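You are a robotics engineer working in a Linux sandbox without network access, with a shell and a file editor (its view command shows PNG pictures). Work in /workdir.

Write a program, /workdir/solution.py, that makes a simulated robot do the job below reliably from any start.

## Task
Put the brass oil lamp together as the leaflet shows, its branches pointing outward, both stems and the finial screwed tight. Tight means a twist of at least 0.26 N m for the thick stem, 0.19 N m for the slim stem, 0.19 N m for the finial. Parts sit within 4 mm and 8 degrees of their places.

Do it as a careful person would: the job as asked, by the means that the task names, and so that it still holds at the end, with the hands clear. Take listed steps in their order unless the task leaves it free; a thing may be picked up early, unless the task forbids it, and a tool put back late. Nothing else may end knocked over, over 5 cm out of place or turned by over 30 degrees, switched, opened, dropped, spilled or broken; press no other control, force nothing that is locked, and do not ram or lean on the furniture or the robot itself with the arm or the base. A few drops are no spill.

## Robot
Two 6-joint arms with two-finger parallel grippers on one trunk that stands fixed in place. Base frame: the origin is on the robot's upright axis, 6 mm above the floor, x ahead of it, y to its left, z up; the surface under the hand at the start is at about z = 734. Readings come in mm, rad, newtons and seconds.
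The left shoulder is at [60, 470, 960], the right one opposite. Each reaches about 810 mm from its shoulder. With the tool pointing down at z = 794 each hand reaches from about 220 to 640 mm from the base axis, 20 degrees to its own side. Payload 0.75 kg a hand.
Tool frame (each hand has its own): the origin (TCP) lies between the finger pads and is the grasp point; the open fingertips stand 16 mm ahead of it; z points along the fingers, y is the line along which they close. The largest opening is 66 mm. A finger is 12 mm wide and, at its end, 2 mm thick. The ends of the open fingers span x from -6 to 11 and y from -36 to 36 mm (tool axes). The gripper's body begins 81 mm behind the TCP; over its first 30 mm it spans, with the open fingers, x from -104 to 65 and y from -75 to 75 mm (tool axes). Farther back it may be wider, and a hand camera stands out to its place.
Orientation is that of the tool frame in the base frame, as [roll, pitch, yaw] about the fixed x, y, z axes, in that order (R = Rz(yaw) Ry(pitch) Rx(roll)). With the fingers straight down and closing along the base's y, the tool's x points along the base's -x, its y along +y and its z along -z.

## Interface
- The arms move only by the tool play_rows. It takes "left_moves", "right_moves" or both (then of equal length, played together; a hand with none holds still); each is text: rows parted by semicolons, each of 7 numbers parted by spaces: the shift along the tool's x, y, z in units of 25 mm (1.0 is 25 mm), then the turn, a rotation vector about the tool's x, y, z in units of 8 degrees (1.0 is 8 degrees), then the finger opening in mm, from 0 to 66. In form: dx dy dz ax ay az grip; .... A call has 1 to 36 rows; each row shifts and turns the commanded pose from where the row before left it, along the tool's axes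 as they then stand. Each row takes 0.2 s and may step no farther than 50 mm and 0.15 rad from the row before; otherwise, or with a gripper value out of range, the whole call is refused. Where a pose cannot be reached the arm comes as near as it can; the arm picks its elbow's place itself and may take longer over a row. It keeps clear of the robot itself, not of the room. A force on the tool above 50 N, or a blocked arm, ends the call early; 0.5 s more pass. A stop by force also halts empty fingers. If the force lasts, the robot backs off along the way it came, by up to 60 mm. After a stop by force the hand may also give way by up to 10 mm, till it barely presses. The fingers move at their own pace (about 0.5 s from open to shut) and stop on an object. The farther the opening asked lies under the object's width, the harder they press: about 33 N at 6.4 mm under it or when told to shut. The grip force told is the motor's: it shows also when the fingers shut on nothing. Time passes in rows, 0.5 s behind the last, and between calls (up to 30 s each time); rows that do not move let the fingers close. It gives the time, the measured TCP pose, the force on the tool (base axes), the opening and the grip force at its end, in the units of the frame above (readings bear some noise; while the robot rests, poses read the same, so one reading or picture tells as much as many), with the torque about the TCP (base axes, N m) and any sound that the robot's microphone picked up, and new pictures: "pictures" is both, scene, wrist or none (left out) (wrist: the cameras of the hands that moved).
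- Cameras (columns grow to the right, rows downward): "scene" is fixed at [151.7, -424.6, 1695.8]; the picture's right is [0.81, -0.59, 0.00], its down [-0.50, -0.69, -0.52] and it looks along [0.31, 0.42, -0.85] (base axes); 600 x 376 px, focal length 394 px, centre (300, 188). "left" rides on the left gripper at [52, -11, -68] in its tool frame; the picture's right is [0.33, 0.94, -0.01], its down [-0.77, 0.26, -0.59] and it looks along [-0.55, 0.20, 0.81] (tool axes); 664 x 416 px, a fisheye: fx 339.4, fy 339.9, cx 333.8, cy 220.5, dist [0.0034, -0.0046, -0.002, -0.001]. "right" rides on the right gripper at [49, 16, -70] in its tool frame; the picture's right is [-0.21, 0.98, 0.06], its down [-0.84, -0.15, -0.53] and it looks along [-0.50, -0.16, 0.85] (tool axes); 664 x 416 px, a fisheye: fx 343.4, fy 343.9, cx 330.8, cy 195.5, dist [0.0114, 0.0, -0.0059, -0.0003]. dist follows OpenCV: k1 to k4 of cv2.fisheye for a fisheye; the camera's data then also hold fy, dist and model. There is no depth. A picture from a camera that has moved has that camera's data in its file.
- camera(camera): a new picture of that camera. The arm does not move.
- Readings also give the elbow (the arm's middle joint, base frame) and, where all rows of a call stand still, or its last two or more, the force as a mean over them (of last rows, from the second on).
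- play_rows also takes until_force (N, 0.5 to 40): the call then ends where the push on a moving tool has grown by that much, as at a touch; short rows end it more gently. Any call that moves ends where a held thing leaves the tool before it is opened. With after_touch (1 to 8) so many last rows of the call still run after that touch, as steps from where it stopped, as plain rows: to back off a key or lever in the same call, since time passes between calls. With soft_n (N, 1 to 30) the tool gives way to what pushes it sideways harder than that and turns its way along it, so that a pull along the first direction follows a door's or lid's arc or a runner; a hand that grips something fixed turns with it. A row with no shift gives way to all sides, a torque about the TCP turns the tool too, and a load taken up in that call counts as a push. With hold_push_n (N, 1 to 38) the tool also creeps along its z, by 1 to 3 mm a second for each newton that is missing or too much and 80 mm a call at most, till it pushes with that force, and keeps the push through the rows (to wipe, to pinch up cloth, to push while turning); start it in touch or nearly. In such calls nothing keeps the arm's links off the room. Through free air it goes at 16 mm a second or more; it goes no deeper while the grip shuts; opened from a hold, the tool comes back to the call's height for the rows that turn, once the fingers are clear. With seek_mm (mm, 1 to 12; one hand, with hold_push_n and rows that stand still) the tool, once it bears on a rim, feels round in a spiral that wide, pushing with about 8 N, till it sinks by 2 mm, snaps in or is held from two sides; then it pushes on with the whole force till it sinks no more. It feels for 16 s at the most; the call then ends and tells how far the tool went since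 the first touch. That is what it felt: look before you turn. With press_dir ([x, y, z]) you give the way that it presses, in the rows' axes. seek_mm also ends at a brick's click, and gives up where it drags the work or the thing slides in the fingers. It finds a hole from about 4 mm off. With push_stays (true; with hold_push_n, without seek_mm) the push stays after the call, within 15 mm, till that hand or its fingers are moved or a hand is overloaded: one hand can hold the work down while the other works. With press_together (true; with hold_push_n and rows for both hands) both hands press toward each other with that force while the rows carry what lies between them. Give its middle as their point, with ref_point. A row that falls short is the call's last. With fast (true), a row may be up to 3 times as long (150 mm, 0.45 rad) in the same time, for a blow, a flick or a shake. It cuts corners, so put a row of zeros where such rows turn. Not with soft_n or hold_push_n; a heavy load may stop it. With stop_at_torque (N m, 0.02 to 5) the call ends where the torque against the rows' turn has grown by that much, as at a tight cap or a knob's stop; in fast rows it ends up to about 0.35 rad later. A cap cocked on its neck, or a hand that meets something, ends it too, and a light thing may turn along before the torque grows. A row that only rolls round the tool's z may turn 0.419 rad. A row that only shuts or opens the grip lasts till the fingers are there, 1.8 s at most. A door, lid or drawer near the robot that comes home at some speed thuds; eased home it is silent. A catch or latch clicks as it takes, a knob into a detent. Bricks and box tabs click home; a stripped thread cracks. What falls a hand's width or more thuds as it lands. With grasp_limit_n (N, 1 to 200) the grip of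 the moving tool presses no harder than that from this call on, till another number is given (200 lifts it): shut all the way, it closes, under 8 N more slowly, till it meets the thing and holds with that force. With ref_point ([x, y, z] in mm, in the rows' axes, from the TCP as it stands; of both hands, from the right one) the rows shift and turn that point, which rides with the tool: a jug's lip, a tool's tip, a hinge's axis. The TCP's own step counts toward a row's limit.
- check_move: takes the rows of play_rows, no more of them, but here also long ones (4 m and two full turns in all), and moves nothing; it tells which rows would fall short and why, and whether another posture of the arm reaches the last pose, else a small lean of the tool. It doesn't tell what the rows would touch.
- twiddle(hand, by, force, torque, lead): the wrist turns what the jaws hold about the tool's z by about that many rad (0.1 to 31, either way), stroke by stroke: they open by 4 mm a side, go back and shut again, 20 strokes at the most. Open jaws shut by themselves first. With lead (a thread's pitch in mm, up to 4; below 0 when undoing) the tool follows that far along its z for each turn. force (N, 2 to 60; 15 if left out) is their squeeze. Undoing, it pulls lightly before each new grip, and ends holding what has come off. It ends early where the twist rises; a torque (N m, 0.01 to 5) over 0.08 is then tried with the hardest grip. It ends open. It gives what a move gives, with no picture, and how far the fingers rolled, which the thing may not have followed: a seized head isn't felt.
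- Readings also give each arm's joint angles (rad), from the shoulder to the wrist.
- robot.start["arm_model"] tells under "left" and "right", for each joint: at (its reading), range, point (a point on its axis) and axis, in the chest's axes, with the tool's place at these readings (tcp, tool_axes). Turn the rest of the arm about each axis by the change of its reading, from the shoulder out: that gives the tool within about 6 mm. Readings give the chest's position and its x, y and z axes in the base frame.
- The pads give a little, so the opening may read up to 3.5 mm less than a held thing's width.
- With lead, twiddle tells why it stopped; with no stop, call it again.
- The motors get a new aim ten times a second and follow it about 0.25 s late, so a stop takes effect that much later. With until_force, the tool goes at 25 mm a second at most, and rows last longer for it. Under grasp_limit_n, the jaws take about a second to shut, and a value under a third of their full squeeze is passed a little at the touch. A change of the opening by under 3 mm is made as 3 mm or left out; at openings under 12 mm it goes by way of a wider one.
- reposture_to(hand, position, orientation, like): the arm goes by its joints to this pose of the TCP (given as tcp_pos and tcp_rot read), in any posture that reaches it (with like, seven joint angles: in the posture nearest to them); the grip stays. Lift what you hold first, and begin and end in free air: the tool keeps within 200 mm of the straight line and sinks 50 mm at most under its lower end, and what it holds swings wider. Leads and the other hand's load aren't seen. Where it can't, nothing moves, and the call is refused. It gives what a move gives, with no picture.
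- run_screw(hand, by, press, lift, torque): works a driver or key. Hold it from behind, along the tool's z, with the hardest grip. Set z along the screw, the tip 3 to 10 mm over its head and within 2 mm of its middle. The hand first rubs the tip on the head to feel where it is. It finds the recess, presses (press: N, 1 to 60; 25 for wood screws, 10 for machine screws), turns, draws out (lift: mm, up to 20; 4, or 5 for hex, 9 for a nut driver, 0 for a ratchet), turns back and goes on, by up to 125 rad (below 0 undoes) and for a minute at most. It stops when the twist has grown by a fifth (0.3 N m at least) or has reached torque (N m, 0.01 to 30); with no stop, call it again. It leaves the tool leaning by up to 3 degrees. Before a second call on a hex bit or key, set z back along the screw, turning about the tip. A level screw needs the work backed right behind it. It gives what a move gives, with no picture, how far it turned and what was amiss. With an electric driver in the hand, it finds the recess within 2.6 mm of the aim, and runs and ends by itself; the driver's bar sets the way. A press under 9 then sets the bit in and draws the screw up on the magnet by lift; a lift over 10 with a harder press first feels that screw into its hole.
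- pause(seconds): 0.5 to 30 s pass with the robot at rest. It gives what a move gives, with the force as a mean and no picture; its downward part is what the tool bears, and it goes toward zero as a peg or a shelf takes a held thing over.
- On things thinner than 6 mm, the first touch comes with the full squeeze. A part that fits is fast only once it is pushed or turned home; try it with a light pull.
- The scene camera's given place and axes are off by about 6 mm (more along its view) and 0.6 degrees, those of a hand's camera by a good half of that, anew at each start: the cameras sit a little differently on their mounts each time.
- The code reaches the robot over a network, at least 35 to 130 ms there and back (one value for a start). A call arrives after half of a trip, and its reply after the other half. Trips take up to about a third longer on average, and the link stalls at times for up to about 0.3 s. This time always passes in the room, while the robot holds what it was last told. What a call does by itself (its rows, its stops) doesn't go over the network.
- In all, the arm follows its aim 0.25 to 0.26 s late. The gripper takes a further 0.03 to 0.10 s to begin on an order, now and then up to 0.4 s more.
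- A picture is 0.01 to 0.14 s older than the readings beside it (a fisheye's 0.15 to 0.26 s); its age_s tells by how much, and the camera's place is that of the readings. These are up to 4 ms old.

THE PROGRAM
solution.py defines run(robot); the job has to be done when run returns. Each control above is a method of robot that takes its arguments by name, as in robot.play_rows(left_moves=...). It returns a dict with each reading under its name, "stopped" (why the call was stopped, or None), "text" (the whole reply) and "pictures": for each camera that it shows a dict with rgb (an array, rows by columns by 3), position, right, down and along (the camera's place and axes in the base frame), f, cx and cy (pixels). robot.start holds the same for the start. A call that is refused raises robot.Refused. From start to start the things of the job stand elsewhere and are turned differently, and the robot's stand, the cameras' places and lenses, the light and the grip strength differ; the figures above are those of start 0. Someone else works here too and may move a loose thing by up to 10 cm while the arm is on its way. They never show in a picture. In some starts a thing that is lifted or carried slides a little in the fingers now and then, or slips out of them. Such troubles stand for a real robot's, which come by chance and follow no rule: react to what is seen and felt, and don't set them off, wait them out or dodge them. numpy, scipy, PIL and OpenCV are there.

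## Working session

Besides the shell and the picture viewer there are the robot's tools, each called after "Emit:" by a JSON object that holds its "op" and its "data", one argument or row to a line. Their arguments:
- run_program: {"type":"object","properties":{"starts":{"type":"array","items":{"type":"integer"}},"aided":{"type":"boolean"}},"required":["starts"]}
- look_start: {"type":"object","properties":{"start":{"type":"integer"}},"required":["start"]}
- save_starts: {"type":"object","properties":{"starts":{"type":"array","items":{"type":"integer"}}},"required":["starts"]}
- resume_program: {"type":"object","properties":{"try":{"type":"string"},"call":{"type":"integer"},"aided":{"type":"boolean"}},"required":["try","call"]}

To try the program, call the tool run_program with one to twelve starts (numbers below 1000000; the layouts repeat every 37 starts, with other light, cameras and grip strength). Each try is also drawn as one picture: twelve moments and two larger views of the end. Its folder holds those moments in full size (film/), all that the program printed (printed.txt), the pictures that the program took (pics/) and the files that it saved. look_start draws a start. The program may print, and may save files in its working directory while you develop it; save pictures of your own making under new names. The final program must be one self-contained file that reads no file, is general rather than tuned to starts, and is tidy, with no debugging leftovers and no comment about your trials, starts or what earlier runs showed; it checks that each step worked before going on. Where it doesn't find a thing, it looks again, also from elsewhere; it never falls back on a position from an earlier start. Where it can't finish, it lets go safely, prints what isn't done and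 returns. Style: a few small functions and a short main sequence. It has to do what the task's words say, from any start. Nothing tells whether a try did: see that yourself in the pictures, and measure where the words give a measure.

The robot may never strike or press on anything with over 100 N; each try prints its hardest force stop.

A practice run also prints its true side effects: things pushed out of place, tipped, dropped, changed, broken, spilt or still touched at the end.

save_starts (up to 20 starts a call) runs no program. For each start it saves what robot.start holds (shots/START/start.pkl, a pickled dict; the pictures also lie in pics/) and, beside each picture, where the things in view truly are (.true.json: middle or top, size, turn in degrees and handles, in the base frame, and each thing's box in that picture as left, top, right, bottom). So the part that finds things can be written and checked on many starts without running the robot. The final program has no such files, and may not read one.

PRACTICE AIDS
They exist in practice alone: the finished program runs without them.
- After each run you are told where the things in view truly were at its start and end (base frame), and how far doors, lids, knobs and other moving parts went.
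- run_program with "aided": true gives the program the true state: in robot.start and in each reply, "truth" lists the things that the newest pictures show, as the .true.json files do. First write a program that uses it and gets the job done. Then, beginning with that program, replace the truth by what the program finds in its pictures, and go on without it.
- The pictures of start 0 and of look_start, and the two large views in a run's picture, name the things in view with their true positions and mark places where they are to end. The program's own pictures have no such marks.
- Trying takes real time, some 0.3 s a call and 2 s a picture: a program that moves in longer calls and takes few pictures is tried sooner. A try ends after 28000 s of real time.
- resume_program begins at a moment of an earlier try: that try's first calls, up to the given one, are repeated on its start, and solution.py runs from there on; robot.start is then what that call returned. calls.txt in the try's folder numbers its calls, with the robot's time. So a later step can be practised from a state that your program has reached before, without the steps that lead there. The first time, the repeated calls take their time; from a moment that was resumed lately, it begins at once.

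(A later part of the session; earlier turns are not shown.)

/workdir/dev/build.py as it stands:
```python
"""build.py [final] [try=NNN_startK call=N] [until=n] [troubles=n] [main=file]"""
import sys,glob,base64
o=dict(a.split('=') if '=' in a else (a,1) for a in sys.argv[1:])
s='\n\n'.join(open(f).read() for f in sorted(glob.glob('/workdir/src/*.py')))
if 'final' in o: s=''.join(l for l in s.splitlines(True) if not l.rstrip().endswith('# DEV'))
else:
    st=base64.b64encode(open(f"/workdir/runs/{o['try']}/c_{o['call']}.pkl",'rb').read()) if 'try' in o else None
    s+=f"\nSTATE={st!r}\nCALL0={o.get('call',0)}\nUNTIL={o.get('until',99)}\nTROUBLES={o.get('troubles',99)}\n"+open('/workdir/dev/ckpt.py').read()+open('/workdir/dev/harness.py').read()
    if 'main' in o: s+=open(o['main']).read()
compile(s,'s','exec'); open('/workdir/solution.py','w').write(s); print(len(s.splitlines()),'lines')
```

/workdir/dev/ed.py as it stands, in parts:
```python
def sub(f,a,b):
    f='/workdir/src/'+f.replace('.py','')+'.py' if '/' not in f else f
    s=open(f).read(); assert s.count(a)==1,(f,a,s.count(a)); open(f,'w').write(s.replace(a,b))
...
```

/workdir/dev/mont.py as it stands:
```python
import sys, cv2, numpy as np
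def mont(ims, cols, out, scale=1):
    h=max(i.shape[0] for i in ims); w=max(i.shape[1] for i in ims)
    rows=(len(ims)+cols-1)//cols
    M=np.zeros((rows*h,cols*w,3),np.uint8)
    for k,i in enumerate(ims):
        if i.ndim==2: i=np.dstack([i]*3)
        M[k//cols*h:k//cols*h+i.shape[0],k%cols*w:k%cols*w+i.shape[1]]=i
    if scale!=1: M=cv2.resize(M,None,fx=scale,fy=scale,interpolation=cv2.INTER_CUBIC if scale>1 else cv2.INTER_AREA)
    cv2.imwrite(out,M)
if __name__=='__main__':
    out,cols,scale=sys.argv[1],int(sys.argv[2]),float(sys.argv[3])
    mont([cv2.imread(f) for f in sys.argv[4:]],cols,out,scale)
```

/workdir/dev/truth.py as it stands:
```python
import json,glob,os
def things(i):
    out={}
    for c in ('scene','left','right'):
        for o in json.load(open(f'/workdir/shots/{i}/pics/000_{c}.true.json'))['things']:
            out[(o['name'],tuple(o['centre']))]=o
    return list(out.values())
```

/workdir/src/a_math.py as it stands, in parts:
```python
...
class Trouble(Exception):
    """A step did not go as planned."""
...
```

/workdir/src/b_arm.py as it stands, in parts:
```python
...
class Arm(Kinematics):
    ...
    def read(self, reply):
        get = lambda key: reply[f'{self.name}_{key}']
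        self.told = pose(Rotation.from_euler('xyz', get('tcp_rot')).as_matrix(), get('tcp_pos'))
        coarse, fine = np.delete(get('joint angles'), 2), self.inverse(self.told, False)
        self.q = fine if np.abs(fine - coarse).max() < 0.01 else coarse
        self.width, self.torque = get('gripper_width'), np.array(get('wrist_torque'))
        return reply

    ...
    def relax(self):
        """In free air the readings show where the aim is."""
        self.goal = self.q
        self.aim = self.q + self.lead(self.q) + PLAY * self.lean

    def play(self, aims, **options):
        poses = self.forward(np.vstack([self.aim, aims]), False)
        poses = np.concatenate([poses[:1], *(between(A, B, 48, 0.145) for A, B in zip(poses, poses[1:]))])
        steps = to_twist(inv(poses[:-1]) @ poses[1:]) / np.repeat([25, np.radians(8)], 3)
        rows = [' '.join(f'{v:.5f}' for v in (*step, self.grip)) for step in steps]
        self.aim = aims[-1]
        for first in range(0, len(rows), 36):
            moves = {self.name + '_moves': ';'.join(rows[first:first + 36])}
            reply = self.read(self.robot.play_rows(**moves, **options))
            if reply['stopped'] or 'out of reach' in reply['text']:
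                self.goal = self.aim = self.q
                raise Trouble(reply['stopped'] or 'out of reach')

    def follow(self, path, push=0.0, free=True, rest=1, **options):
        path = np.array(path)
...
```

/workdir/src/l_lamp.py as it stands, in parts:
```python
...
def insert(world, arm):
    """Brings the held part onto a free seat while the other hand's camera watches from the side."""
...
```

```bash
cd /workdir && cat src/j_watch.py src/k_hands.py src/l_lamp.py
```

```text
# ---------------------------------------------------------------- keeping track of the parts

# Joint poses from which a hand's camera sees its half of the table from many sides.
SURVEY = np.array([
    (0.4, -0.1, 2.2, 0.1, 1.1, 0.0), (0.6, -0.3, 2.3, -0.3, 0.9, 0.8), (0.9, 0.8, 0.7, 0.2, 1.7, 1.0),
    (1.0, 0.9, 0.7, -0.5, 1.2, 2.7), (-0.1, 0.8, 0.9, 0.7, 1.8, 1.7), (0.1, 0.7, 1.1, 0.9, 1.8, 0.3),
    (0.3, 0.8, 1.0, -0.7, 1.8, -1.9), (0.6, 0.8, 0.9, -0.9, 1.6, -2.7), (0.8, 0.6, 1.0, -0.4, 1.1, -2.5),
    (0.5, 0.5, 1.4, 0.0, 0.7, -2.2), (0.4, 0.0, 2.1, 0.3, 0.9, -1.5)])
OUTER_SURVEY = np.array([(0.3, -0.1, 2.2, -0.5, 0.6, -1.5), (0, 0.6, 1.1, 0.2, 1.7, -2.7), (0, 0.6, 1.2, 0.7, 1.3, 2.4)])
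IN_HAND = np.array([3, 1.5, 3, 0.03, 0.1, 0.04])
ON_TABLE = np.array([5, 5, 2, 0.006, 0.006, 0.15])
ON_SEAT = np.array([0.5, 0.6, 0.5, 0.03, 0.02, 0.02])
SEEN = 0.45


def tour(arm, poses):
    for q in poses:
        arm.go(q)
        yield arm.picture()


def scan(arm):
    """Views of an arm's half of the table, the last ones from as far out as its board leaves room for."""
    views = list(tour(arm, SURVEY))
    arm.lens.learn_colours(views)
    _, y, _ = spot_board([view.classify() for view in views])
    views += [view.classify() for view in tour(arm, OUTER_SURVEY - [np.clip((abs(y) - 160) / 500, 0, 0.5), 0, 0, 0, 0, 0])]
    arm.go(PARK)
    return views


def survey(robot):
    """Looks over the table with both hands, calibrates the arms on it and finds the parts."""
    arms = [Arm(name, robot) for name in ('left', 'right')]
    for arm in arms:
        arm.go(PARK)
    views = [view for arm in arms for view in scan(arm)]
    bench, matched = calibrate(arms, views)
    debug('bench', bench, matched)  # DEV
    if matched < 0.2:
        raise Trouble('the boards were not found')
    for view in views:
        view.place()
    world = World(arms, bench, views)
    for view in views:
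        world.screen(view)
        keep_view(world, view)  # DEV
    recognise(world, views, [200, -720], [800, 720])
    return world


def skin_of(*parts):
    return np.vstack([apply(part.pose, part.shape.balls[:12, :3]) for part in parts])


def forget_gone(world, views):
    """Drops the loose parts that the views show not to be in their place."""
    for part in world.loose():
        near = [view for view in views if view.share(part) > 0.7 and norm(view.eye - part.middle) < 300]
        if len(near) > 1 and likeness(part, near, world.parts) < 0.2 and refit(part, near, world.parts) < 0.35:
            debug('  gone', part)  # DEV
            world.parts.remove(part)


def comb(world, spot):
    """Looks at a spot from all sides and brings the world up to date around it."""
    arm = world.nearest(spot)
    park(world, world.other(arm))
    points = [*spot[:2], world.height + 30] + apply(turn(2, circle(8)), 40 * X)
    views = look_around(world, arm, points, 6, world.loose(), distances=(210, 280))
    forget_gone(world, views)
    recognise(world, views, spot[:2] - 170, spot[:2] + 170)


def search(world, name):
    """Looks for missing parts where one was lost and where stray brass showed, and for a needed one all over the table."""
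    hints, world.hints = world.hints, world.hints[:0]
    while len(hints) and len(world.lost) < 5:
        world.lost.insert(0, hints[::4][(cdist(hints[::4], hints) < 30).sum(1).argmax()])
        hints = hints[norm(hints - world.lost[0]) > 110]
    while world.lost and world.missing():
        comb(world, world.lost.pop())
    world.lost = []
    for spot in grid([380, 580], [0, -230, 230, -460, 460], [world.height]):
        if not world.loose(name):
            comb(world, spot)
    if not world.loose(name):
        raise Trouble(f'no {name} is to be seen')


def confirm(world, part, views):
    """Fits a loose part to close views, and forgets it if they don't all show it."""
    score = refit(part, views, world.parts)
    if part.name == 'branch':
        twin = Part(part.shape, part.pose @ shift(world.scale * np.array([73, 0, 5])) @ turn(1, np.pi))
        twin_score = refit(twin, views, set(world.parts) - {part})
        score, part.pose = (twin_score, twin.pose) if twin_score > score else (score, part.pose)
    elif part.pose[2, 2] > 0.997:
        part.pose = frame(part.middle, Z, part.pose[:3, 1]) @ shift(-part.shape.middle)
    debug('  confirm', part, round(score, 2), round(likeness(part, views[-1:], world.parts), 2))  # DEV
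    if score < SEEN or likeness(part, views[-1:], world.parts) < -0.1:
        world.parts.remove(part)
        world.lost.append(part.middle)
        raise Trouble(f'the {part.name} is not where it was')


def examine(world, arm, part):
    views = look_around(world, arm, skin_of(part), 2, [part])
    confirm(world, part, views)
    return views


def watch(world, arm, seat, part, count, taken=()):
    """Views from the side of a seat on the lamp and of the part that is meant for it."""
    points = np.vstack([skin_of(part), apply(seat.pose, grid([-6, 6], [-6, 6], [-8, 15]))])
    return look_around(world, arm, points, count, [seat.carrier, part], taken, slopes=(10, 22, 34), distances=(170, 215, 280))


def measure(world, views, rattling=(), *bodies):
    """Fits the lamp to views, and with it further bodies and those of some parts that have play in their seats."""
    foot, apart = world.lamp[0], [part for parts, *_ in bodies for part in parts]
    foot.pose = frame(foot.pose[:3, 3], Z, foot.pose[:3, 1])
    lamp = [part for part in world.lamp if part not in apart]
    for part in lamp[1:]:
        part.pose = part.seat.home(part)
    settle([(lamp, foot.pose, ON_TABLE), *bodies], views, blurs=(4, 3, 2.4, 1.8, 1.3), most=60)
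    own = [([part], part.pose, ON_SEAT) for part in rattling if part.name == 'branch']
    lamp = [part for part in lamp if all(part not in parts for parts, *_ in own)]
    settle([(lamp, foot.pose, ON_TABLE), *own, *bodies], views, blurs=(1.8, 1.3, 1, 0.7, 0.5, 0.5))


def move_lamp(world, views, moves, scores):
    move = moves[np.argmax(scores)]
    for part in world.lamp:
        part.pose = move @ part.pose
    measure(world, views)


def spot_lamp(world, views):
    """Shifts and turns the lamp to where the views show it."""
    column = world.lamp[:5]
    points = np.vstack([apply(part.pose, part.shape.skin[:60] - part.shape.normals[:60]) for part in column])
    steps = grid(*[np.arange(-112, 113, 4)] * 2, [0])
    marks = np.array([at(view.marks, view.project(steps[:, None] + points)) for view in views])
    move_lamp(world, views, shift(steps), np.minimum(marks, 3 * marks).mean((0, 2)) - norm(steps) / 1000)
    turns = column[0].pose @ turn(2, np.linspace(-0.8, 0.8, 17)) @ inv(column[0].pose)
    lamps = [[Part(part.shape, T @ part.pose) for part in world.lamp] for T in turns]
    move_lamp(world, views, turns, [sum(likeness(part, views, lamp) for part in lamp if part.shape.symmetry < 5) for lamp in lamps])
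# ---------------------------------------------------------------- taking and leaving parts


def come_to(world, arm, T, way, least):
    travel(world, arm, arm.inverse(stand_off(world, arm, T, way, least)))


def let_go(world, arm, opening):
    """Opens the hand, which leaves its part to the world, and draws it back."""
    part = arm.held and arm.carried()
    arm.held = None
    arm.give_way()
    arm.jaws(opening)
    world.parts += [part] if part else []
    retreat(world, arm, -arm.tool[:3, 2])
    arm.grip = OPEN
    return part


def close_on(world, arm, part, grasp):
    T, arm.grip = part.pose @ grasp.pose, grasp.opening
    arm.slide(T @ shift(-28 * Z), 8)
    arm.creep(T, 10 * Z, 4)
    arm.jaws(0)
    debug('  seize', arm.name, part, 'width', arm.width, round(grasp.width, 1), 'tool z', T[:3, 2], 'at', grasp.pose[:3, 3].round())  # DEV
    if not -3.5 < arm.width - grasp.width < 4.5:
        let_go(world, arm, grasp.opening)
        raise Trouble(f'the fingers missed the {part.name}')


def seize(world, arm, part, grasp, views):
    """Closes a hand on a part, after a last look that it is still there."""
    T = part.pose @ grasp.pose
    come_to(world, arm, T, -T[:3, 2], 60)
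    confirm(world, part, [*views, snap(world, arm)])
    close_on(world, arm, part, grasp)
    world.parts.remove(part)
    held = inv(arm.tool) @ part.pose
    arm.held = Part(part.shape, shift(-(held @ grasp.pose)[1, 3] * Y) @ held)
    arm.grasp = grasp.copy()
    arm.grasp.width = arm.width


def pick(world, arm, part, grasp, views):
    park(world, world.other(arm))
    seize(world, arm, part, grasp, views if views[0].arm is arm else examine(world, arm, part))
    retreat(world, arm, Z)


def set_down(world, arm):
    """Lowers the held part till it rests in a free place."""
    park(world, world.other(arm))
    rest = best_rest(world, arm, arm.carried(), hold(arm), 2)[2]
    if rest is None:
        raise Trouble(f'there is no place for the {arm.held.name}')
    come_to(world, arm, rest @ inv(arm.held.pose), Z, 30)
    part = arm.carried()
    settle([([part], arm.tool, IN_HAND / 2)], [snap(world, arm)])
    debug('  in hand', to_twist(inv(arm.tool) @ part.pose @ inv(arm.held.pose)))  # DEV
    arm.held.pose = inv(arm.tool) @ part.pose
    T = rest @ inv(arm.held.pose)
    arm.slide(shift(12 * Z) @ T, 8)
    arm.sink((arm.tool - T)[2, 3] + 1, 1)
    debug('  set down', (arm.tool - T)[:3, 3])  # DEV
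    let_go(world, arm, arm.grasp.opening)


def hand_over(world, giver, meeting, grasp):
    taker = world.other(giver)
    travel(world, giver, giver.inverse(meeting))
    part = giver.carried()
    world.parts.append(part)
    try:
        seize(world, taker, part, grasp, examine(world, taker, part))
    finally:
        world.parts = [other for other in world.parts if other is not part]
    giver.held = None
    let_go(world, giver, giver.grasp.opening)
    park(world, giver)
    return taker


def ways_to_take(world, part, squeeze_by):
    return {arm: found for arm in world.arms if len(found := pick_options(world, arm, part, squeeze_by))}


def in_the_way(world, wanted):
    """The loose parts that keep the hands from their best grasps on the wanted ones."""
    bare = copy.copy(world)
    for part in wanted:
        bare.parts = [*world.lamp, part]
        for arm, options in ways_to_take(bare, part, 3).items():
            balls = arm_balls(arm, arm.inverse(part.pose @ options[0].pose), options[0].opening)
            yield from (other for other in world.loose() if other is not part and (other.distance(balls[:, :3]) < balls[:, 3] + 8).any())


def fetch(world, name):
    """Picks up such a part, or else one that lies in its way, and tells the arm."""
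    search(world, name)
    wanted = world.loose(name)
    for parts, squeeze_by in (wanted, 0), (wanted, 3), (in_the_way(world, wanted), 3), (wanted, 6):
        ranked = [(min(found[0].cost for found in options.values()), part)
                  for part in parts if (options := ways_to_take(world, part, squeeze_by))]
        for _, part in sorted(ranked, key=lambda pair: pair[0]):
            arm = world.nearest(part.middle)
            park(world, world.other(arm))
            views = examine(world, arm, part)
            if plan := plan_pick(world, part, ways_to_take(world, part, squeeze_by), part.name == name):
                pick(world, plan[0], part, plan[1], views)
                return plan[0]
    raise Trouble(f'the {name} cannot be grasped')
# ---------------------------------------------------------------- building the lamp


def place_foot(world):
    """Slides the foot, which is too heavy to lift, to where both arms can work on it."""
    search(world, 'foot')
    foot = world.loose('foot')[0]
    world.site = lamp_spot(world, foot) if world.site is None else world.site
    arm = world.nearest(world.site + (foot.middle - world.site) / 2)
    park(world, world.other(arm))
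    views = examine(world, arm, foot)
    way = (world.site - foot.middle) * [1, 1, 0]
    if norm(way) < 14 + 4 * world.doubt:
        world.lamp.append(foot)
        return foot
    options = grasps(foot.shape).ravel()
    ends = np.array([foot.pose, shift(way) @ foot.pose])[:, None] @ options.pose
    costs = access(world, arm, ends, options.opening, 2).sum(0) + np.nan_to_num(np.ptp(arm.inverse(ends), axis=0)).sum(-1)
    options = best_first(options, costs - 2 * np.abs(ends[0, :, :3, 1] @ unit(way)))
    if not len(options):
        raise Trouble('the foot cannot be grasped')
    seize(world, arm, foot, options[0], views)
    held, arm.held = arm.held, None
    arm.slide(shift(way + 10 * unit(way)) @ arm.forward(arm.goal), 8, free=False)
    arm.held = held
    let_go(world, arm, OPEN)


def sight(world, arm, seat, views):
    """Measures the held part against its seat: the tool's pose that brings it home, and how far it is off."""
    views = [*views, snap(world, arm)]
    part = arm.carried()
    measure(world, views, [seat.carrier], ([part], arm.tool, IN_HAND))
    debug('  in hand', to_twist(inv(arm.tool) @ part.pose @ inv(arm.held.pose)), 'off', to_twist(inv(seat.home(part)) @ part.pose)[:5], 'like %.2f %.2f' % tuple(likeness(p, views, [part, *world.parts]) for p in (part, seat.carrier)), 'lamp', world.lamp[0].pose[:3, 3])  # DEV
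    keep_fit(world, views, part)  # DEV
    if max(likeness(mounted, views, [part, *world.parts]) for mounted in world.lamp) < 0.2:
        spot_lamp(world, watch(world, world.other(arm), seat, seat.carrier, 2))
        raise Trouble('the lamp is not where it was')
    if likeness(part, views, world.parts) < 0:
        raise Trouble(f'the {part.name} has shifted in the hand')
    arm.held.pose = inv(arm.tool) @ part.pose
    return seat.home(part) @ inv(arm.held.pose), (part.pose - seat.pose)[:3, 3]


def insert(world, arm):
    """Brings the held part onto a free seat while the other hand's camera watches from the side."""
    helper, shape = world.other(arm), arm.held.shape
    seats, tools, costs = seat_options(world, arm, shape, hold(arm), 2)
    best = np.unravel_index(costs.argmin(), costs.shape)
    seat, home = seats[best[0]], tools[best]
    come_to(world, arm, shift((seat.depth + 20) * Z) @ home, Z, 20)
    for attempt in range(4):
        arm.slide(shift((seat.depth + 18) * Z) @ home, 8)
        home, _ = sight(world, arm, seat, watch(world, helper, seat, arm.carried(), 2))
        if np.isinf(access(world, arm, home[None], arm.width + 4, 3)):
            raise Trouble(f'the {shape.name} has shifted in the hand')
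        home = shift(world.chance.normal(0, 0.4 * attempt, 3) * [1, 1, 0]) @ home
        arm.slide(shift((seat.depth + 12) * Z) @ home, 3)
        arm.creep(shift((seat.depth - 1) * Z) @ home, apply(arm.held.pose, shape.skin[:, 2].min() * Z))
        arm.sink(seat.depth, 3)
        debug('  sunk', (arm.tool - home)[:3, 3], 'lean %.0f' % np.degrees(np.arccos(-0.9999 * home[2, 2])))  # DEV
        if shape.name not in TIGHT and 1.5 < (left := (arm.tool - home)[2, 3]) < seat.depth - 4:
            arm.wiggle(left, 7)
            debug('  wiggled', (arm.tool - home)[:3, 3])  # DEV
        home, off = sight(world, arm, seat, [snap(world, helper)])
        if norm(off[:2]) < 8 and off[2] < (seat.depth - 2.5 if shape.name in TIGHT else 2.5):
            return seat
        arm.slide(shift((seat.depth + 28 - off[2]) * Z) @ arm.tool, 8)
    raise Trouble(f'the {shape.name} does not go onto its seat')


def inspect(world, part):
    """Tells how high a part of the lamp sits over its seat. If it is not there, it counts as loose again."""
    arm, seat, views = world.builder, part.seat, []
    park(world, world.other(arm))
    for count in 2, 1:
        part.pose = seat.home(part)
        views = watch(world, arm, seat, part, count, views)
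        spot_lamp(world, views)
        measure(world, views, [seat.carrier], ([part], part.pose, ANYWHERE / 2))
        off, score = to_twist(inv(seat.home(part)) @ part.pose), likeness(part, views, world.parts)
        debug('  inspect', part.name, off, round(score, 2), 'lamp', world.lamp[0].pose[:3, 3])  # DEV
        keep_fit(world, views)  # DEV
        if score > 0.1 and norm(off[:2]) < 3.5 and norm(off[3:5]) < 0.14 and off[2] < (seat.depth if part.name in TIGHT else 3):
            part.pose = seat.home(part)
            return off[2]
    world.lamp.remove(part)
    raise Trouble(f'the {part.name} does not sit on its seat')


def grip_upright(world, part, roll):
    """Closes the nearer hand from above on a part of the lamp, its wrist rolled about so far."""
    arm, table = world.builder, grasps(part.shape)
    options = table[:, table.cost[0].argmin()].copy()
    options.pose, options.opening = shift(3 * Z) @ options.pose, OPEN
    grasp = options[np.abs(arm.inverse(part.pose @ options.pose)[:, 5] * arm.signs[5] - roll).argmin()]
    park(world, world.other(arm))
    come_to(world, arm, part.pose @ grasp.pose, Z, 60)
    close_on(world, arm, part, grasp)
    return arm, (part.pose @ grasp.pose)[2, 3]


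def tighten(arm, needed, idle):
    """Turns on, pressing the lamp onto the table so that it stays behind, and tells whether the torque was reached."""
    for push in 4, 10, 18:
        arm.twist(0.15, push)
        torque = np.mean([arm.twist(0.02, push) for _ in range(4)]) - idle
        debug('  tighten', push, round(torque, 2), round(idle, 2))  # DEV
        if torque < 0.1 or torque > needed + 0.09:
            break
    return torque > needed


def screw(world, part):
    """Screws a part of the lamp down in strokes until it is tight."""
    arm, height = grip_upright(world, part, -ROLL_RANGE)
    width, torques = arm.width, [0.1] * 3
    for _ in range(12):
        places = []
        while arm.roll < ROLL_RANGE - 0.5:
            torques.append(arm.twist(0.6, 3))
            places.append(arm.tool[:3, 3])
            if torques[-1] > np.median(torques) + 0.13 and arm.roll < ROLL_RANGE - 0.5:
                debug('  stroke', np.array(torques[-len(places):]))  # DEV
                if tighten(arm, TIGHT[part.name], np.median(torques)):
                    return let_go(world, arm, OPEN)
        debug('  stroke', np.array(torques[-len(places):]), np.mean(places, 0), np.ptp(places, axis=0), arm.width)  # DEV
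        axis = np.array([*np.mean(places, 0)[:2], height])
        arm.give_way()
        arm.jaws(OPEN)
        arm.slide(frame(axis + 12 * Z, -Z, arm.tool[:3, 1]))
        arm.twist(-ROLL_RANGE - arm.roll, free=True)
        arm.creep(frame(axis, -Z, arm.tool[:3, 1]), step=3)
        arm.jaws(0)
        if abs(arm.width - width) > 3:
            raise Trouble(f'the {part.name} has left its stud')
    raise Trouble(f'the {part.name} does not get tight')


def turn_lamp(world):
    """Turns the lamp by its slim stem if the hub's sockets lie awkwardly for the arm."""
    arm, hub, stem = world.builder, *world.lamp[3:]
    angle = (np.pi / 4 - socket_bearing(world, hub.pose)) % (np.pi / 2)
    if abs(angle - np.pi / 4) < 0.35:
        grip_upright(world, stem, 0)
        arm.twist(angle)
        let_go(world, arm, OPEN)
        for part in world.lamp:
            part.pose = shift(stem.middle) @ turn(2, -angle) @ shift(-stem.middle) @ part.pose
        spot_lamp(world, watch(world, arm, hub.seat, hub, 2))
        debug('  turned', round(angle, 2), np.arctan2(*((hub.middle - arm.shoulder) @ hub.pose[:3, :2])[::-1]) % (np.pi / 2))  # DEV


def can_seat(world, arm, name):
    return arm.held.name == name and len(seatable(world, arm, arm.held.shape, hold(arm), 2))


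def mount(world, name):
    """Takes a part to its seat and returns it or, if it can't get there as it is held, takes it to a better place."""
    if world.lamp[-1].name == 'slim stem' and not world.doubt:
        turn_lamp(world)
    arm = fetch(world, name)
    for _ in range(2):
        if arm.held.name == name and not can_seat(world, arm, name) and (plan := plan_handover(world, arm, arm.held.shape, hold(arm))):
            arm = hand_over(world, arm, *plan[1:])
    if not can_seat(world, arm, name):
        return set_down(world, arm)
    seat = insert(world, arm)
    part = let_go(world, arm, arm.grasp.opening)
    part.seat = seat
    world.lamp.append(part)
    return part


def secure(world, part):
    """Makes sure that a part sits on its seat, and screws it tight if it has a thread."""
    if part.seat:
        inspect(world, part)
    if part.name in TIGHT:
        screw(world, part)
        if inspect(world, part) > 2.5:
            raise Trouble(f'the {part.name} is not down yet')


def free_hands(world):
    """After a trouble, sets down what the hands still hold and notes where they lost something."""
    for arm in sorted(world.arms, key=lambda arm: bool(arm.held)):
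        if arm.held and arm.width < arm.grasp.width - 3:
            world.lost.append(arm.tool[:3, 3])
            arm.held = None
        if arm.held:
            retreat(world, arm, Z)
            set_down(world, arm)
        elif arm.grip < OPEN:
            let_go(world, arm, min(arm.width + 12, OPEN))
        elif clearance(world, arm, arm.q) < 12:
            retreat(world, arm, -arm.tool[:3, 2])


def put_in_place(world, name, part=None):
    for attempt in range(10):
        world.doubt = attempt // 2
        checkpoint(world, name)  # DEV
        try:
            free_hands(world)
            if part not in world.lamp:
                part = place_foot(world) if name == 'foot' else mount(world, name)
            if part in world.lamp:
                return secure(world, part)
        except (Trouble, ValueError) as trouble:
            print(f'{name}: {trouble}; trying again')
            on_trouble(world)  # DEV
    raise Trouble(f'the {name} could not be put in its place')


LEAFLET = ['foot', 'drip dish', 'thick stem', 'hub', 'slim stem', *['branch'] * 4, *['cup'] * 4, 'spouted dish', 'finial']


def run(robot):
    world = survey(robot)
    try:
        for name in LEAFLET:
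            put_in_place(world, name)
    except Trouble as trouble:
        print(f'Stopped, as {trouble}. Not done:', ', '.join(LEAFLET[len(world.lamp):]))
    free_hands(world)
    for arm in world.arms:
        park(world, arm)
```

```bash
cd /workdir && cat dev/harness.py dev/ckpt.py dev/tr.sh dev/lib.py
```

```text
import time,traceback
np.set_printoptions(precision=2, suppress=True, linewidth=190)
class Spy:
    def __init__(s, robot): s.r=robot; s.start=s.last=robot.start; s.Refused=robot.Refused; s.truth=robot.start.get('truth',[]); s.n=CALL0; s.k=0; s.seen=collections.Counter()
    def __getattr__(s, name):
        def call(**k):
            s.n+=1; r=getattr(s.r,name)(**k)
            if 'left_tcp_pos' in r: s.last=r
            odd=' | '.join(l for l in r['text'].split('\n') if not l.startswith(('left_','right_','chest','left joints','right joints','clock','stops so far')))[:330]; key=''.join(c for c in odd if c.isalpha())[:60]; s.seen[key]+=1
            if odd and (r['stopped'] or 'sound' in odd or 'heard' in odd or 'out of reach' in odd or s.seen[key]<3): print('  >>',s.n,name,odd)
            if r.get('pictures'): s.truth=r.get('truth')
            return r
        return call
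def debug(*a): print(spy.n,*a)
def keep_view(world,view):
    spy.k+=1; view.id=f'{spy.n}' if len(world.parts) else f's{spy.k}'
    open(f'v_{view.id}.pkl','wb').write(freeze((world,{k:view.__dict__[k] for k in ('arm','lens','q','width','told_mount','rgb','id')},spy.truth)))
def keep_fit(world,views,part=None):
    world.fitted=part; open(f'f_{spy.n}.pkl','wb').write(freeze((world,[v.id for v in views]))); world.fitted=None
class Halt(Exception): pass
def checkpoint(world,name):
    open(f'c_{spy.n}.pkl','wb').write(freeze(world)); print(f'== {spy.n} {name} t={spy.last["clock"]:.0f} real={time.time()-T0:.0f}')
    if len(world.lamp)>=UNTIL: raise Halt
troubles=0
def on_trouble(world):
    global troubles
    troubles+=1; open(f't_{spy.n}.pkl','wb').write(freeze(world)); print('   at',spy.n,[f.name for f in traceback.extract_tb(sys.exc_info()[2])][1:])
    if troubles>=TROUBLES: raise Halt
def show(*names):
    for o in spy.truth or []:
        if any(n in o['name'] for n in names): print('   ',o['name'],o['centre'],o['yaw'],o['tilt'])
import sys
_run=run
def run(robot):
    global spy,T0
    spy=Spy(robot); T0=time.time()
    try:
        if not STATE: return _run(spy)
        world=thaw(base64.b64decode(STATE))
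        if 'main' in globals(): return main(world)
        for name in LEAFLET[len(world.lamp):]: put_in_place(world,name)
        for arm in world.arms: park(world,arm)
    except Halt: pass
    except Exception: print(' > '.join(f'{f.name}:{f.lineno}' for f in traceback.extract_tb(sys.exc_info()[2])),traceback.format_exc()[-330:])
    finally: print('END',spy.n,spy.last['clock'],round(time.time()-T0))
import pickle,io,zlib,base64
_shapes={}
Grasp=collections.namedtuple('Grasp','pose width opening')
class _P(pickle.Pickler):
    def persistent_id(s,o):
        if isinstance(o,type) and globals().get(o.__name__) is o and o.__name__ in ('World','Arm','Lens','Part','View','Grasp','Seat'): return o.__name__
        if isinstance(o,Shape): return (o.name,float(o.scale))
        if type(o).__name__ in ('Spy','Stub','Fake'): return 'spy'
class _U(pickle.Unpickler):
    def persistent_load(s,p):
        if isinstance(p,str): return globals().get(p)
        if p not in _shapes: _shapes[p]=Shape(*p)
        return _shapes[p]
def freeze(o):
    f=io.BytesIO(); _P(f).dump(o); return zlib.compress(f.getvalue(),1)
def thaw(b):
    o=_U(io.BytesIO(zlib.decompress(b))).load(); W=o[0] if isinstance(o,tuple) else o
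    if isinstance(W,World) and any(not hasattr(p,'seat') for p in W.parts):
        for p in W.parts: p.seat=None
        for p in W.lamp[1:]: p.seat=min(free_seats(W,p.name),key=lambda s:norm((s.pose-p.pose)[:3,3]))
    return o
# tr.sh run : troubles with context
for d in /workdir/runs/$1_start*; do echo "#### $(basename $d)"; grep -B${2:-2} -A1 "trying again" $d/printed.txt | grep -v "^--" | sed 's/; the commanded pose is now the measured one//; s/  */ /g' | cut -c1-190; tail -n1 $d/printed.txt; done
import glob,pickle,sys,time,json
sys.path.insert(0,'/workdir/dev')
for _f in sorted(glob.glob('/workdir/src/*.py')): exec(compile(open(_f).read(),_f,'exec'))
exec(open('/workdir/dev/ckpt.py').read())
def debug(*a): print(*a)
from mont import mont
from truth import things
np.set_printoptions(precision=2, suppress=True, linewidth=170)
def start(i): return pickle.load(open(f'/workdir/shots/{i}/start.pkl','rb'))
class Stub:
    def __init__(s,st): s.start=st
def load(run,i):
    arms={h:Arm(h,Stub(start(i))) for h in('left','right')}; V=[]
    for v in pickle.load(open(f'/workdir/runs/{run:03d}_start{i}/views.pkl','rb')):
        a=arms[v['h']]; a.read(v['last']); V.append(View(a,v['c'])); V[-1].raw=v
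    return arms,V
def overlay(v):
    im=v.rgb[...,::-1].copy(); im[v.open==0]=im[v.open==0]//2+np.uint8([60,0,30]); im[(v.marks==0)&(v.open>0)]=(120,0,0)
    for u in v.lens.project(v.edge).round().astype(int): im[u[1],u[0]]=(255,255,0)
    return im
def overlay(v):
    im=v.rgb[...,::-1].copy(); im[v.open==0]=im[v.open==0]//2+np.uint8([60,0,30]); im[(v.marks==0)&(v.open>0)]=(120,0,0)
    for u in v.lens.project(v.brass_rim[0]).round().astype(int): im[u[1],u[0]]=(255,255,0)
    for u in v.lens.project(v.table_rim[0]).round().astype(int): im[u[1],u[0]]=(255,0,255)
    return im
def prep(run,i):
    arms,V=load(run,i); A=[arms['left'],arms['right']]
    for a in A: a.lens.learn_colours([v for v in V if v.arm is a])
    for v in V: v.classify()
    bench,share=calibrate(A,V)
    for v in V: v.place(); v.classify()
    return A,V,bench,share
def cached(run,i):
    import os
    f=f'/workdir/tmp/cal_{run}_{i}.pkl'
    if not os.path.exists(f):
        A,V,bench,share=prep(run,i); pickle.dump(([a.errors for a in A],bench),open(f,'wb')); return A,V,bench
    E,bench=pickle.load(open(f,'rb')); arms,V=load(run,i); A=[arms['left'],arms['right']]
    for a,e in zip(A,E): a.lens.learn_colours([v for v in V if v.arm is a]); a.set_errors(e)
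    for v in V: v.place(); v.classify()
    return A,V,bench
def alltruth(V):
    T={}
    for v in V:
        for o in v.raw['truth']: T[(o['name'],tuple(np.round(np.array(o['centre'])/6)))]=o
    return list(T.values())
def draw(im,v,part,cam=None,col=(0,0,255),S=1,o=(0,0)):
    cam=inv(part.pose)@(v.pose if cam is None else cam); sh=part.shape; r=unit(sh.skin-cam[:3,3])
    g=sh.graze(np.tile(cam[:3,3],(len(r),1)),r)[0]
    for u in v.lens.project(apply(inv(cam),sh.skin[g>-.12])): cv2.circle(im,tuple(((u-o+.5)*S-.5).round().astype(int).tolist()),int(S>2.5),col,-1)
def crop(v,part,cam=None,size=300,others=()):
    cam=v.pose if cam is None else cam
    u=v.lens.project(apply(inv(cam)@part.pose,part.shape.skin)); c=(u.max(0)+u.min(0))/2; r=np.ptp(u,axis=0).max()/2+10; S=size/(2*r); o=c-r
    im=np.ascontiguousarray(v.rgb[...,::-1]); im[v.open==0]=im[v.open==0]//2+np.uint8([40,0,20])
    im=cv2.warpAffine(im,np.array([[S,0,(.5-o[0])*S-.5],[0,S,(.5-o[1])*S-.5]]),(size,size),flags=cv2.INTER_CUBIC)
    for u in v.lens.project(v.brass_rim[0]): cv2.circle(im,tuple(((u-o+.5)*S-.5).round().astype(int).tolist()),0,(255,255,0),-1)
    for p in (part,*others): draw(im,v,p,cam,S=S,o=o)
    return im
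def more(A,run,i=0,idx=None):
    arms={a.name:a for a in A}; V=[]
    for v in pickle.load(open(f'/workdir/runs/{run:03d}_start{i}/views.pkl','rb')):
        a=arms[v['h']]; a.read(v['last']); V.append(View(a,v['c'])); V[-1].raw=v; V[-1].classify()
    return V
def log5(A):
    arms={a.name:a for a in A}; V=[]
    for n,k,r,_ in pickle.load(open('/workdir/runs/005_start0/log.pkl','rb')):
        if n!='camera': last=r
        elif k['camera'] in arms:
            a=arms[k['camera']]; a.read(last); V.append(View(a,r['pictures'][a.name])); V[-1].classify()
    return V
def envelope(data,size=480):
    sh=data[0][0].shape; R=np.hypot(*sh.skin[:,:2].T).max()/sh.scale+4; Hh=sh.skin[:,2].max()/sh.scale+4; S=size/max(R,Hh+4)
    im=np.zeros((int((Hh+4)*S)+1,int(R*S)+1),np.float32)
    for part,views,cams in data:
        _,e,r,o=rim_near(part,views,cams,900); L=inv(part.pose); e=apply(L,e); r=r@L[:3,:3].T; o=o@L[:3,:3].T
        g,w=part.shape.graze(e,r); ok=(np.abs(g)<4)&(dot(part.shape.gradient(w),o)>0.3)
        P=(w[ok,None]+np.linspace(-3,3,13)[:,None]*r[ok,None]).reshape(-1,3)/part.shape.scale
        u,v=(np.hypot(P[:,0],P[:,1])*S).astype(int),((Hh-P[:,2])*S).astype(int); k=(u<im.shape[1])&(v>=0)&(v<im.shape[0]); np.add.at(im,(v[k],u[k]),1)
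    im=np.dstack([np.clip(np.sqrt(im/np.percentile(im[im>0],98))*255,0,255).astype(np.uint8)]*3)
    for k in range(0,100,5):
        if k*S<im.shape[1]: im[:,int(k*S),0]=255 if k%10==0 else 130
        if k<Hh: im[int((Hh-k)*S),:,0]=255 if k%10==0 else 130
    vv,uu=np.indices(im.shape[:2]); d=sh.distance(sh.scale*np.dstack([uu/S,uu*0,Hh-vv/S])); im[np.abs(d)<.6/S]=(0,0,255)
    return im

def world_of(i):
    A,V,bench=cached(20 if i in (0,1,4,5,9,12) else 21,i)
    for a in A: a.q=PARK; a.relax()
    W=World(A,bench,V)
    for v in V: W.screen(v)
    return W,V
def getview(run,n,W=None):
    w,d,truth=thaw(open(f'/workdir/runs/{run}/v_{n}.pkl','rb').read()); v=View.__new__(View); v.__dict__.update(d); v.place(); w.screen(v); v.world,v.truth=w,truth; return v
def getfit(run,n):
    W,ids=thaw(open(f'/workdir/runs/{run}/f_{n}.pkl','rb').read()); return W,[getview(run,i) for i in ids]
def allparts(W): return W.parts+[W.fitted] if getattr(W,'fitted',None) else W.parts+[Part(a.held.shape,a.tool@a.held.pose) for a in W.arms if a.held]
def ids(run,kind): return sorted(int(f.split('_')[-1][:-4]) for f in glob.glob(f'/workdir/runs/{run}/{kind}_[0-9]*.pkl'))
def upright(v,centre,half,parts=(),size=400,marks=True):
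    """Rectified crop looking at centre, z up, half = mm at the centre's distance."""
    C=frame(v.eye,centre-v.eye,-Z+.01*X); f=size/2*norm(centre-v.eye)/half
    vv,uu=np.indices((size,size)); P=apply(C,np.dstack([uu-size/2,vv-size/2,uu*0+f]).reshape(-1,3)); u=v.project(P)
    im=np.ascontiguousarray(at(v.rgb,u).reshape(size,size,3)[...,::-1]); h=(at(v.open,u)==0).reshape(size,size); im[h]=im[h]//2+np.uint8([40,0,20])
    def dots(P,col):
        p=apply(inv(C),P); p=p[p[:,2]>0]; p=(p[:,:2]/p[:,2:]*f+size/2).round().astype(int); p=p[((p>=0)&(p<size)).all(1)]; im[p[:,1],p[:,0]]=col
    if marks: dots(apply(v.pose,v.brass_rim[0]*100),(255,255,0))
    for p in parts:
        S=apply(p.pose,p.shape.skin); dots(S[p.passing(v.eye,unit(S-v.eye))>-.15],(0,0,255))
    return im
```

```bash
cd /workdir && cat dev/ed.py && cat > tmp/e.py <<'E'
import sys; sys.path.insert(0,'/workdir/dev'); from ed import *
sub('b_arm',"""            reply = self.read(self.robot.play_rows(**moves, **options))
""","""            try:
                reply = self.read(self.robot.play_rows(**moves, **options))
            except self.robot.Refused as refusal:
                self.relax()
                raise Trouble(f'a move was refused ({refusal})')
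""")
E
python3 tmp/e.py; python3 dev/build.py troubles=10
```

```text
def sub(f,a,b):
    f='/workdir/src/'+f.replace('.py','')+'.py' if '/' not in f else f
    s=open(f).read(); assert s.count(a)==1,(f,a,s.count(a)); open(f,'w').write(s.replace(a,b))
def cut(f,a,b,new):
    f='/workdir/src/'+f.replace('.py','')+'.py' if '/' not in f else f
    s=open(f).read(); i=s.index(a); j=s.index(b,i+1) if b else len(s); open(f,'w').write(s[:i]+new+s[j:])
1972 lines
```

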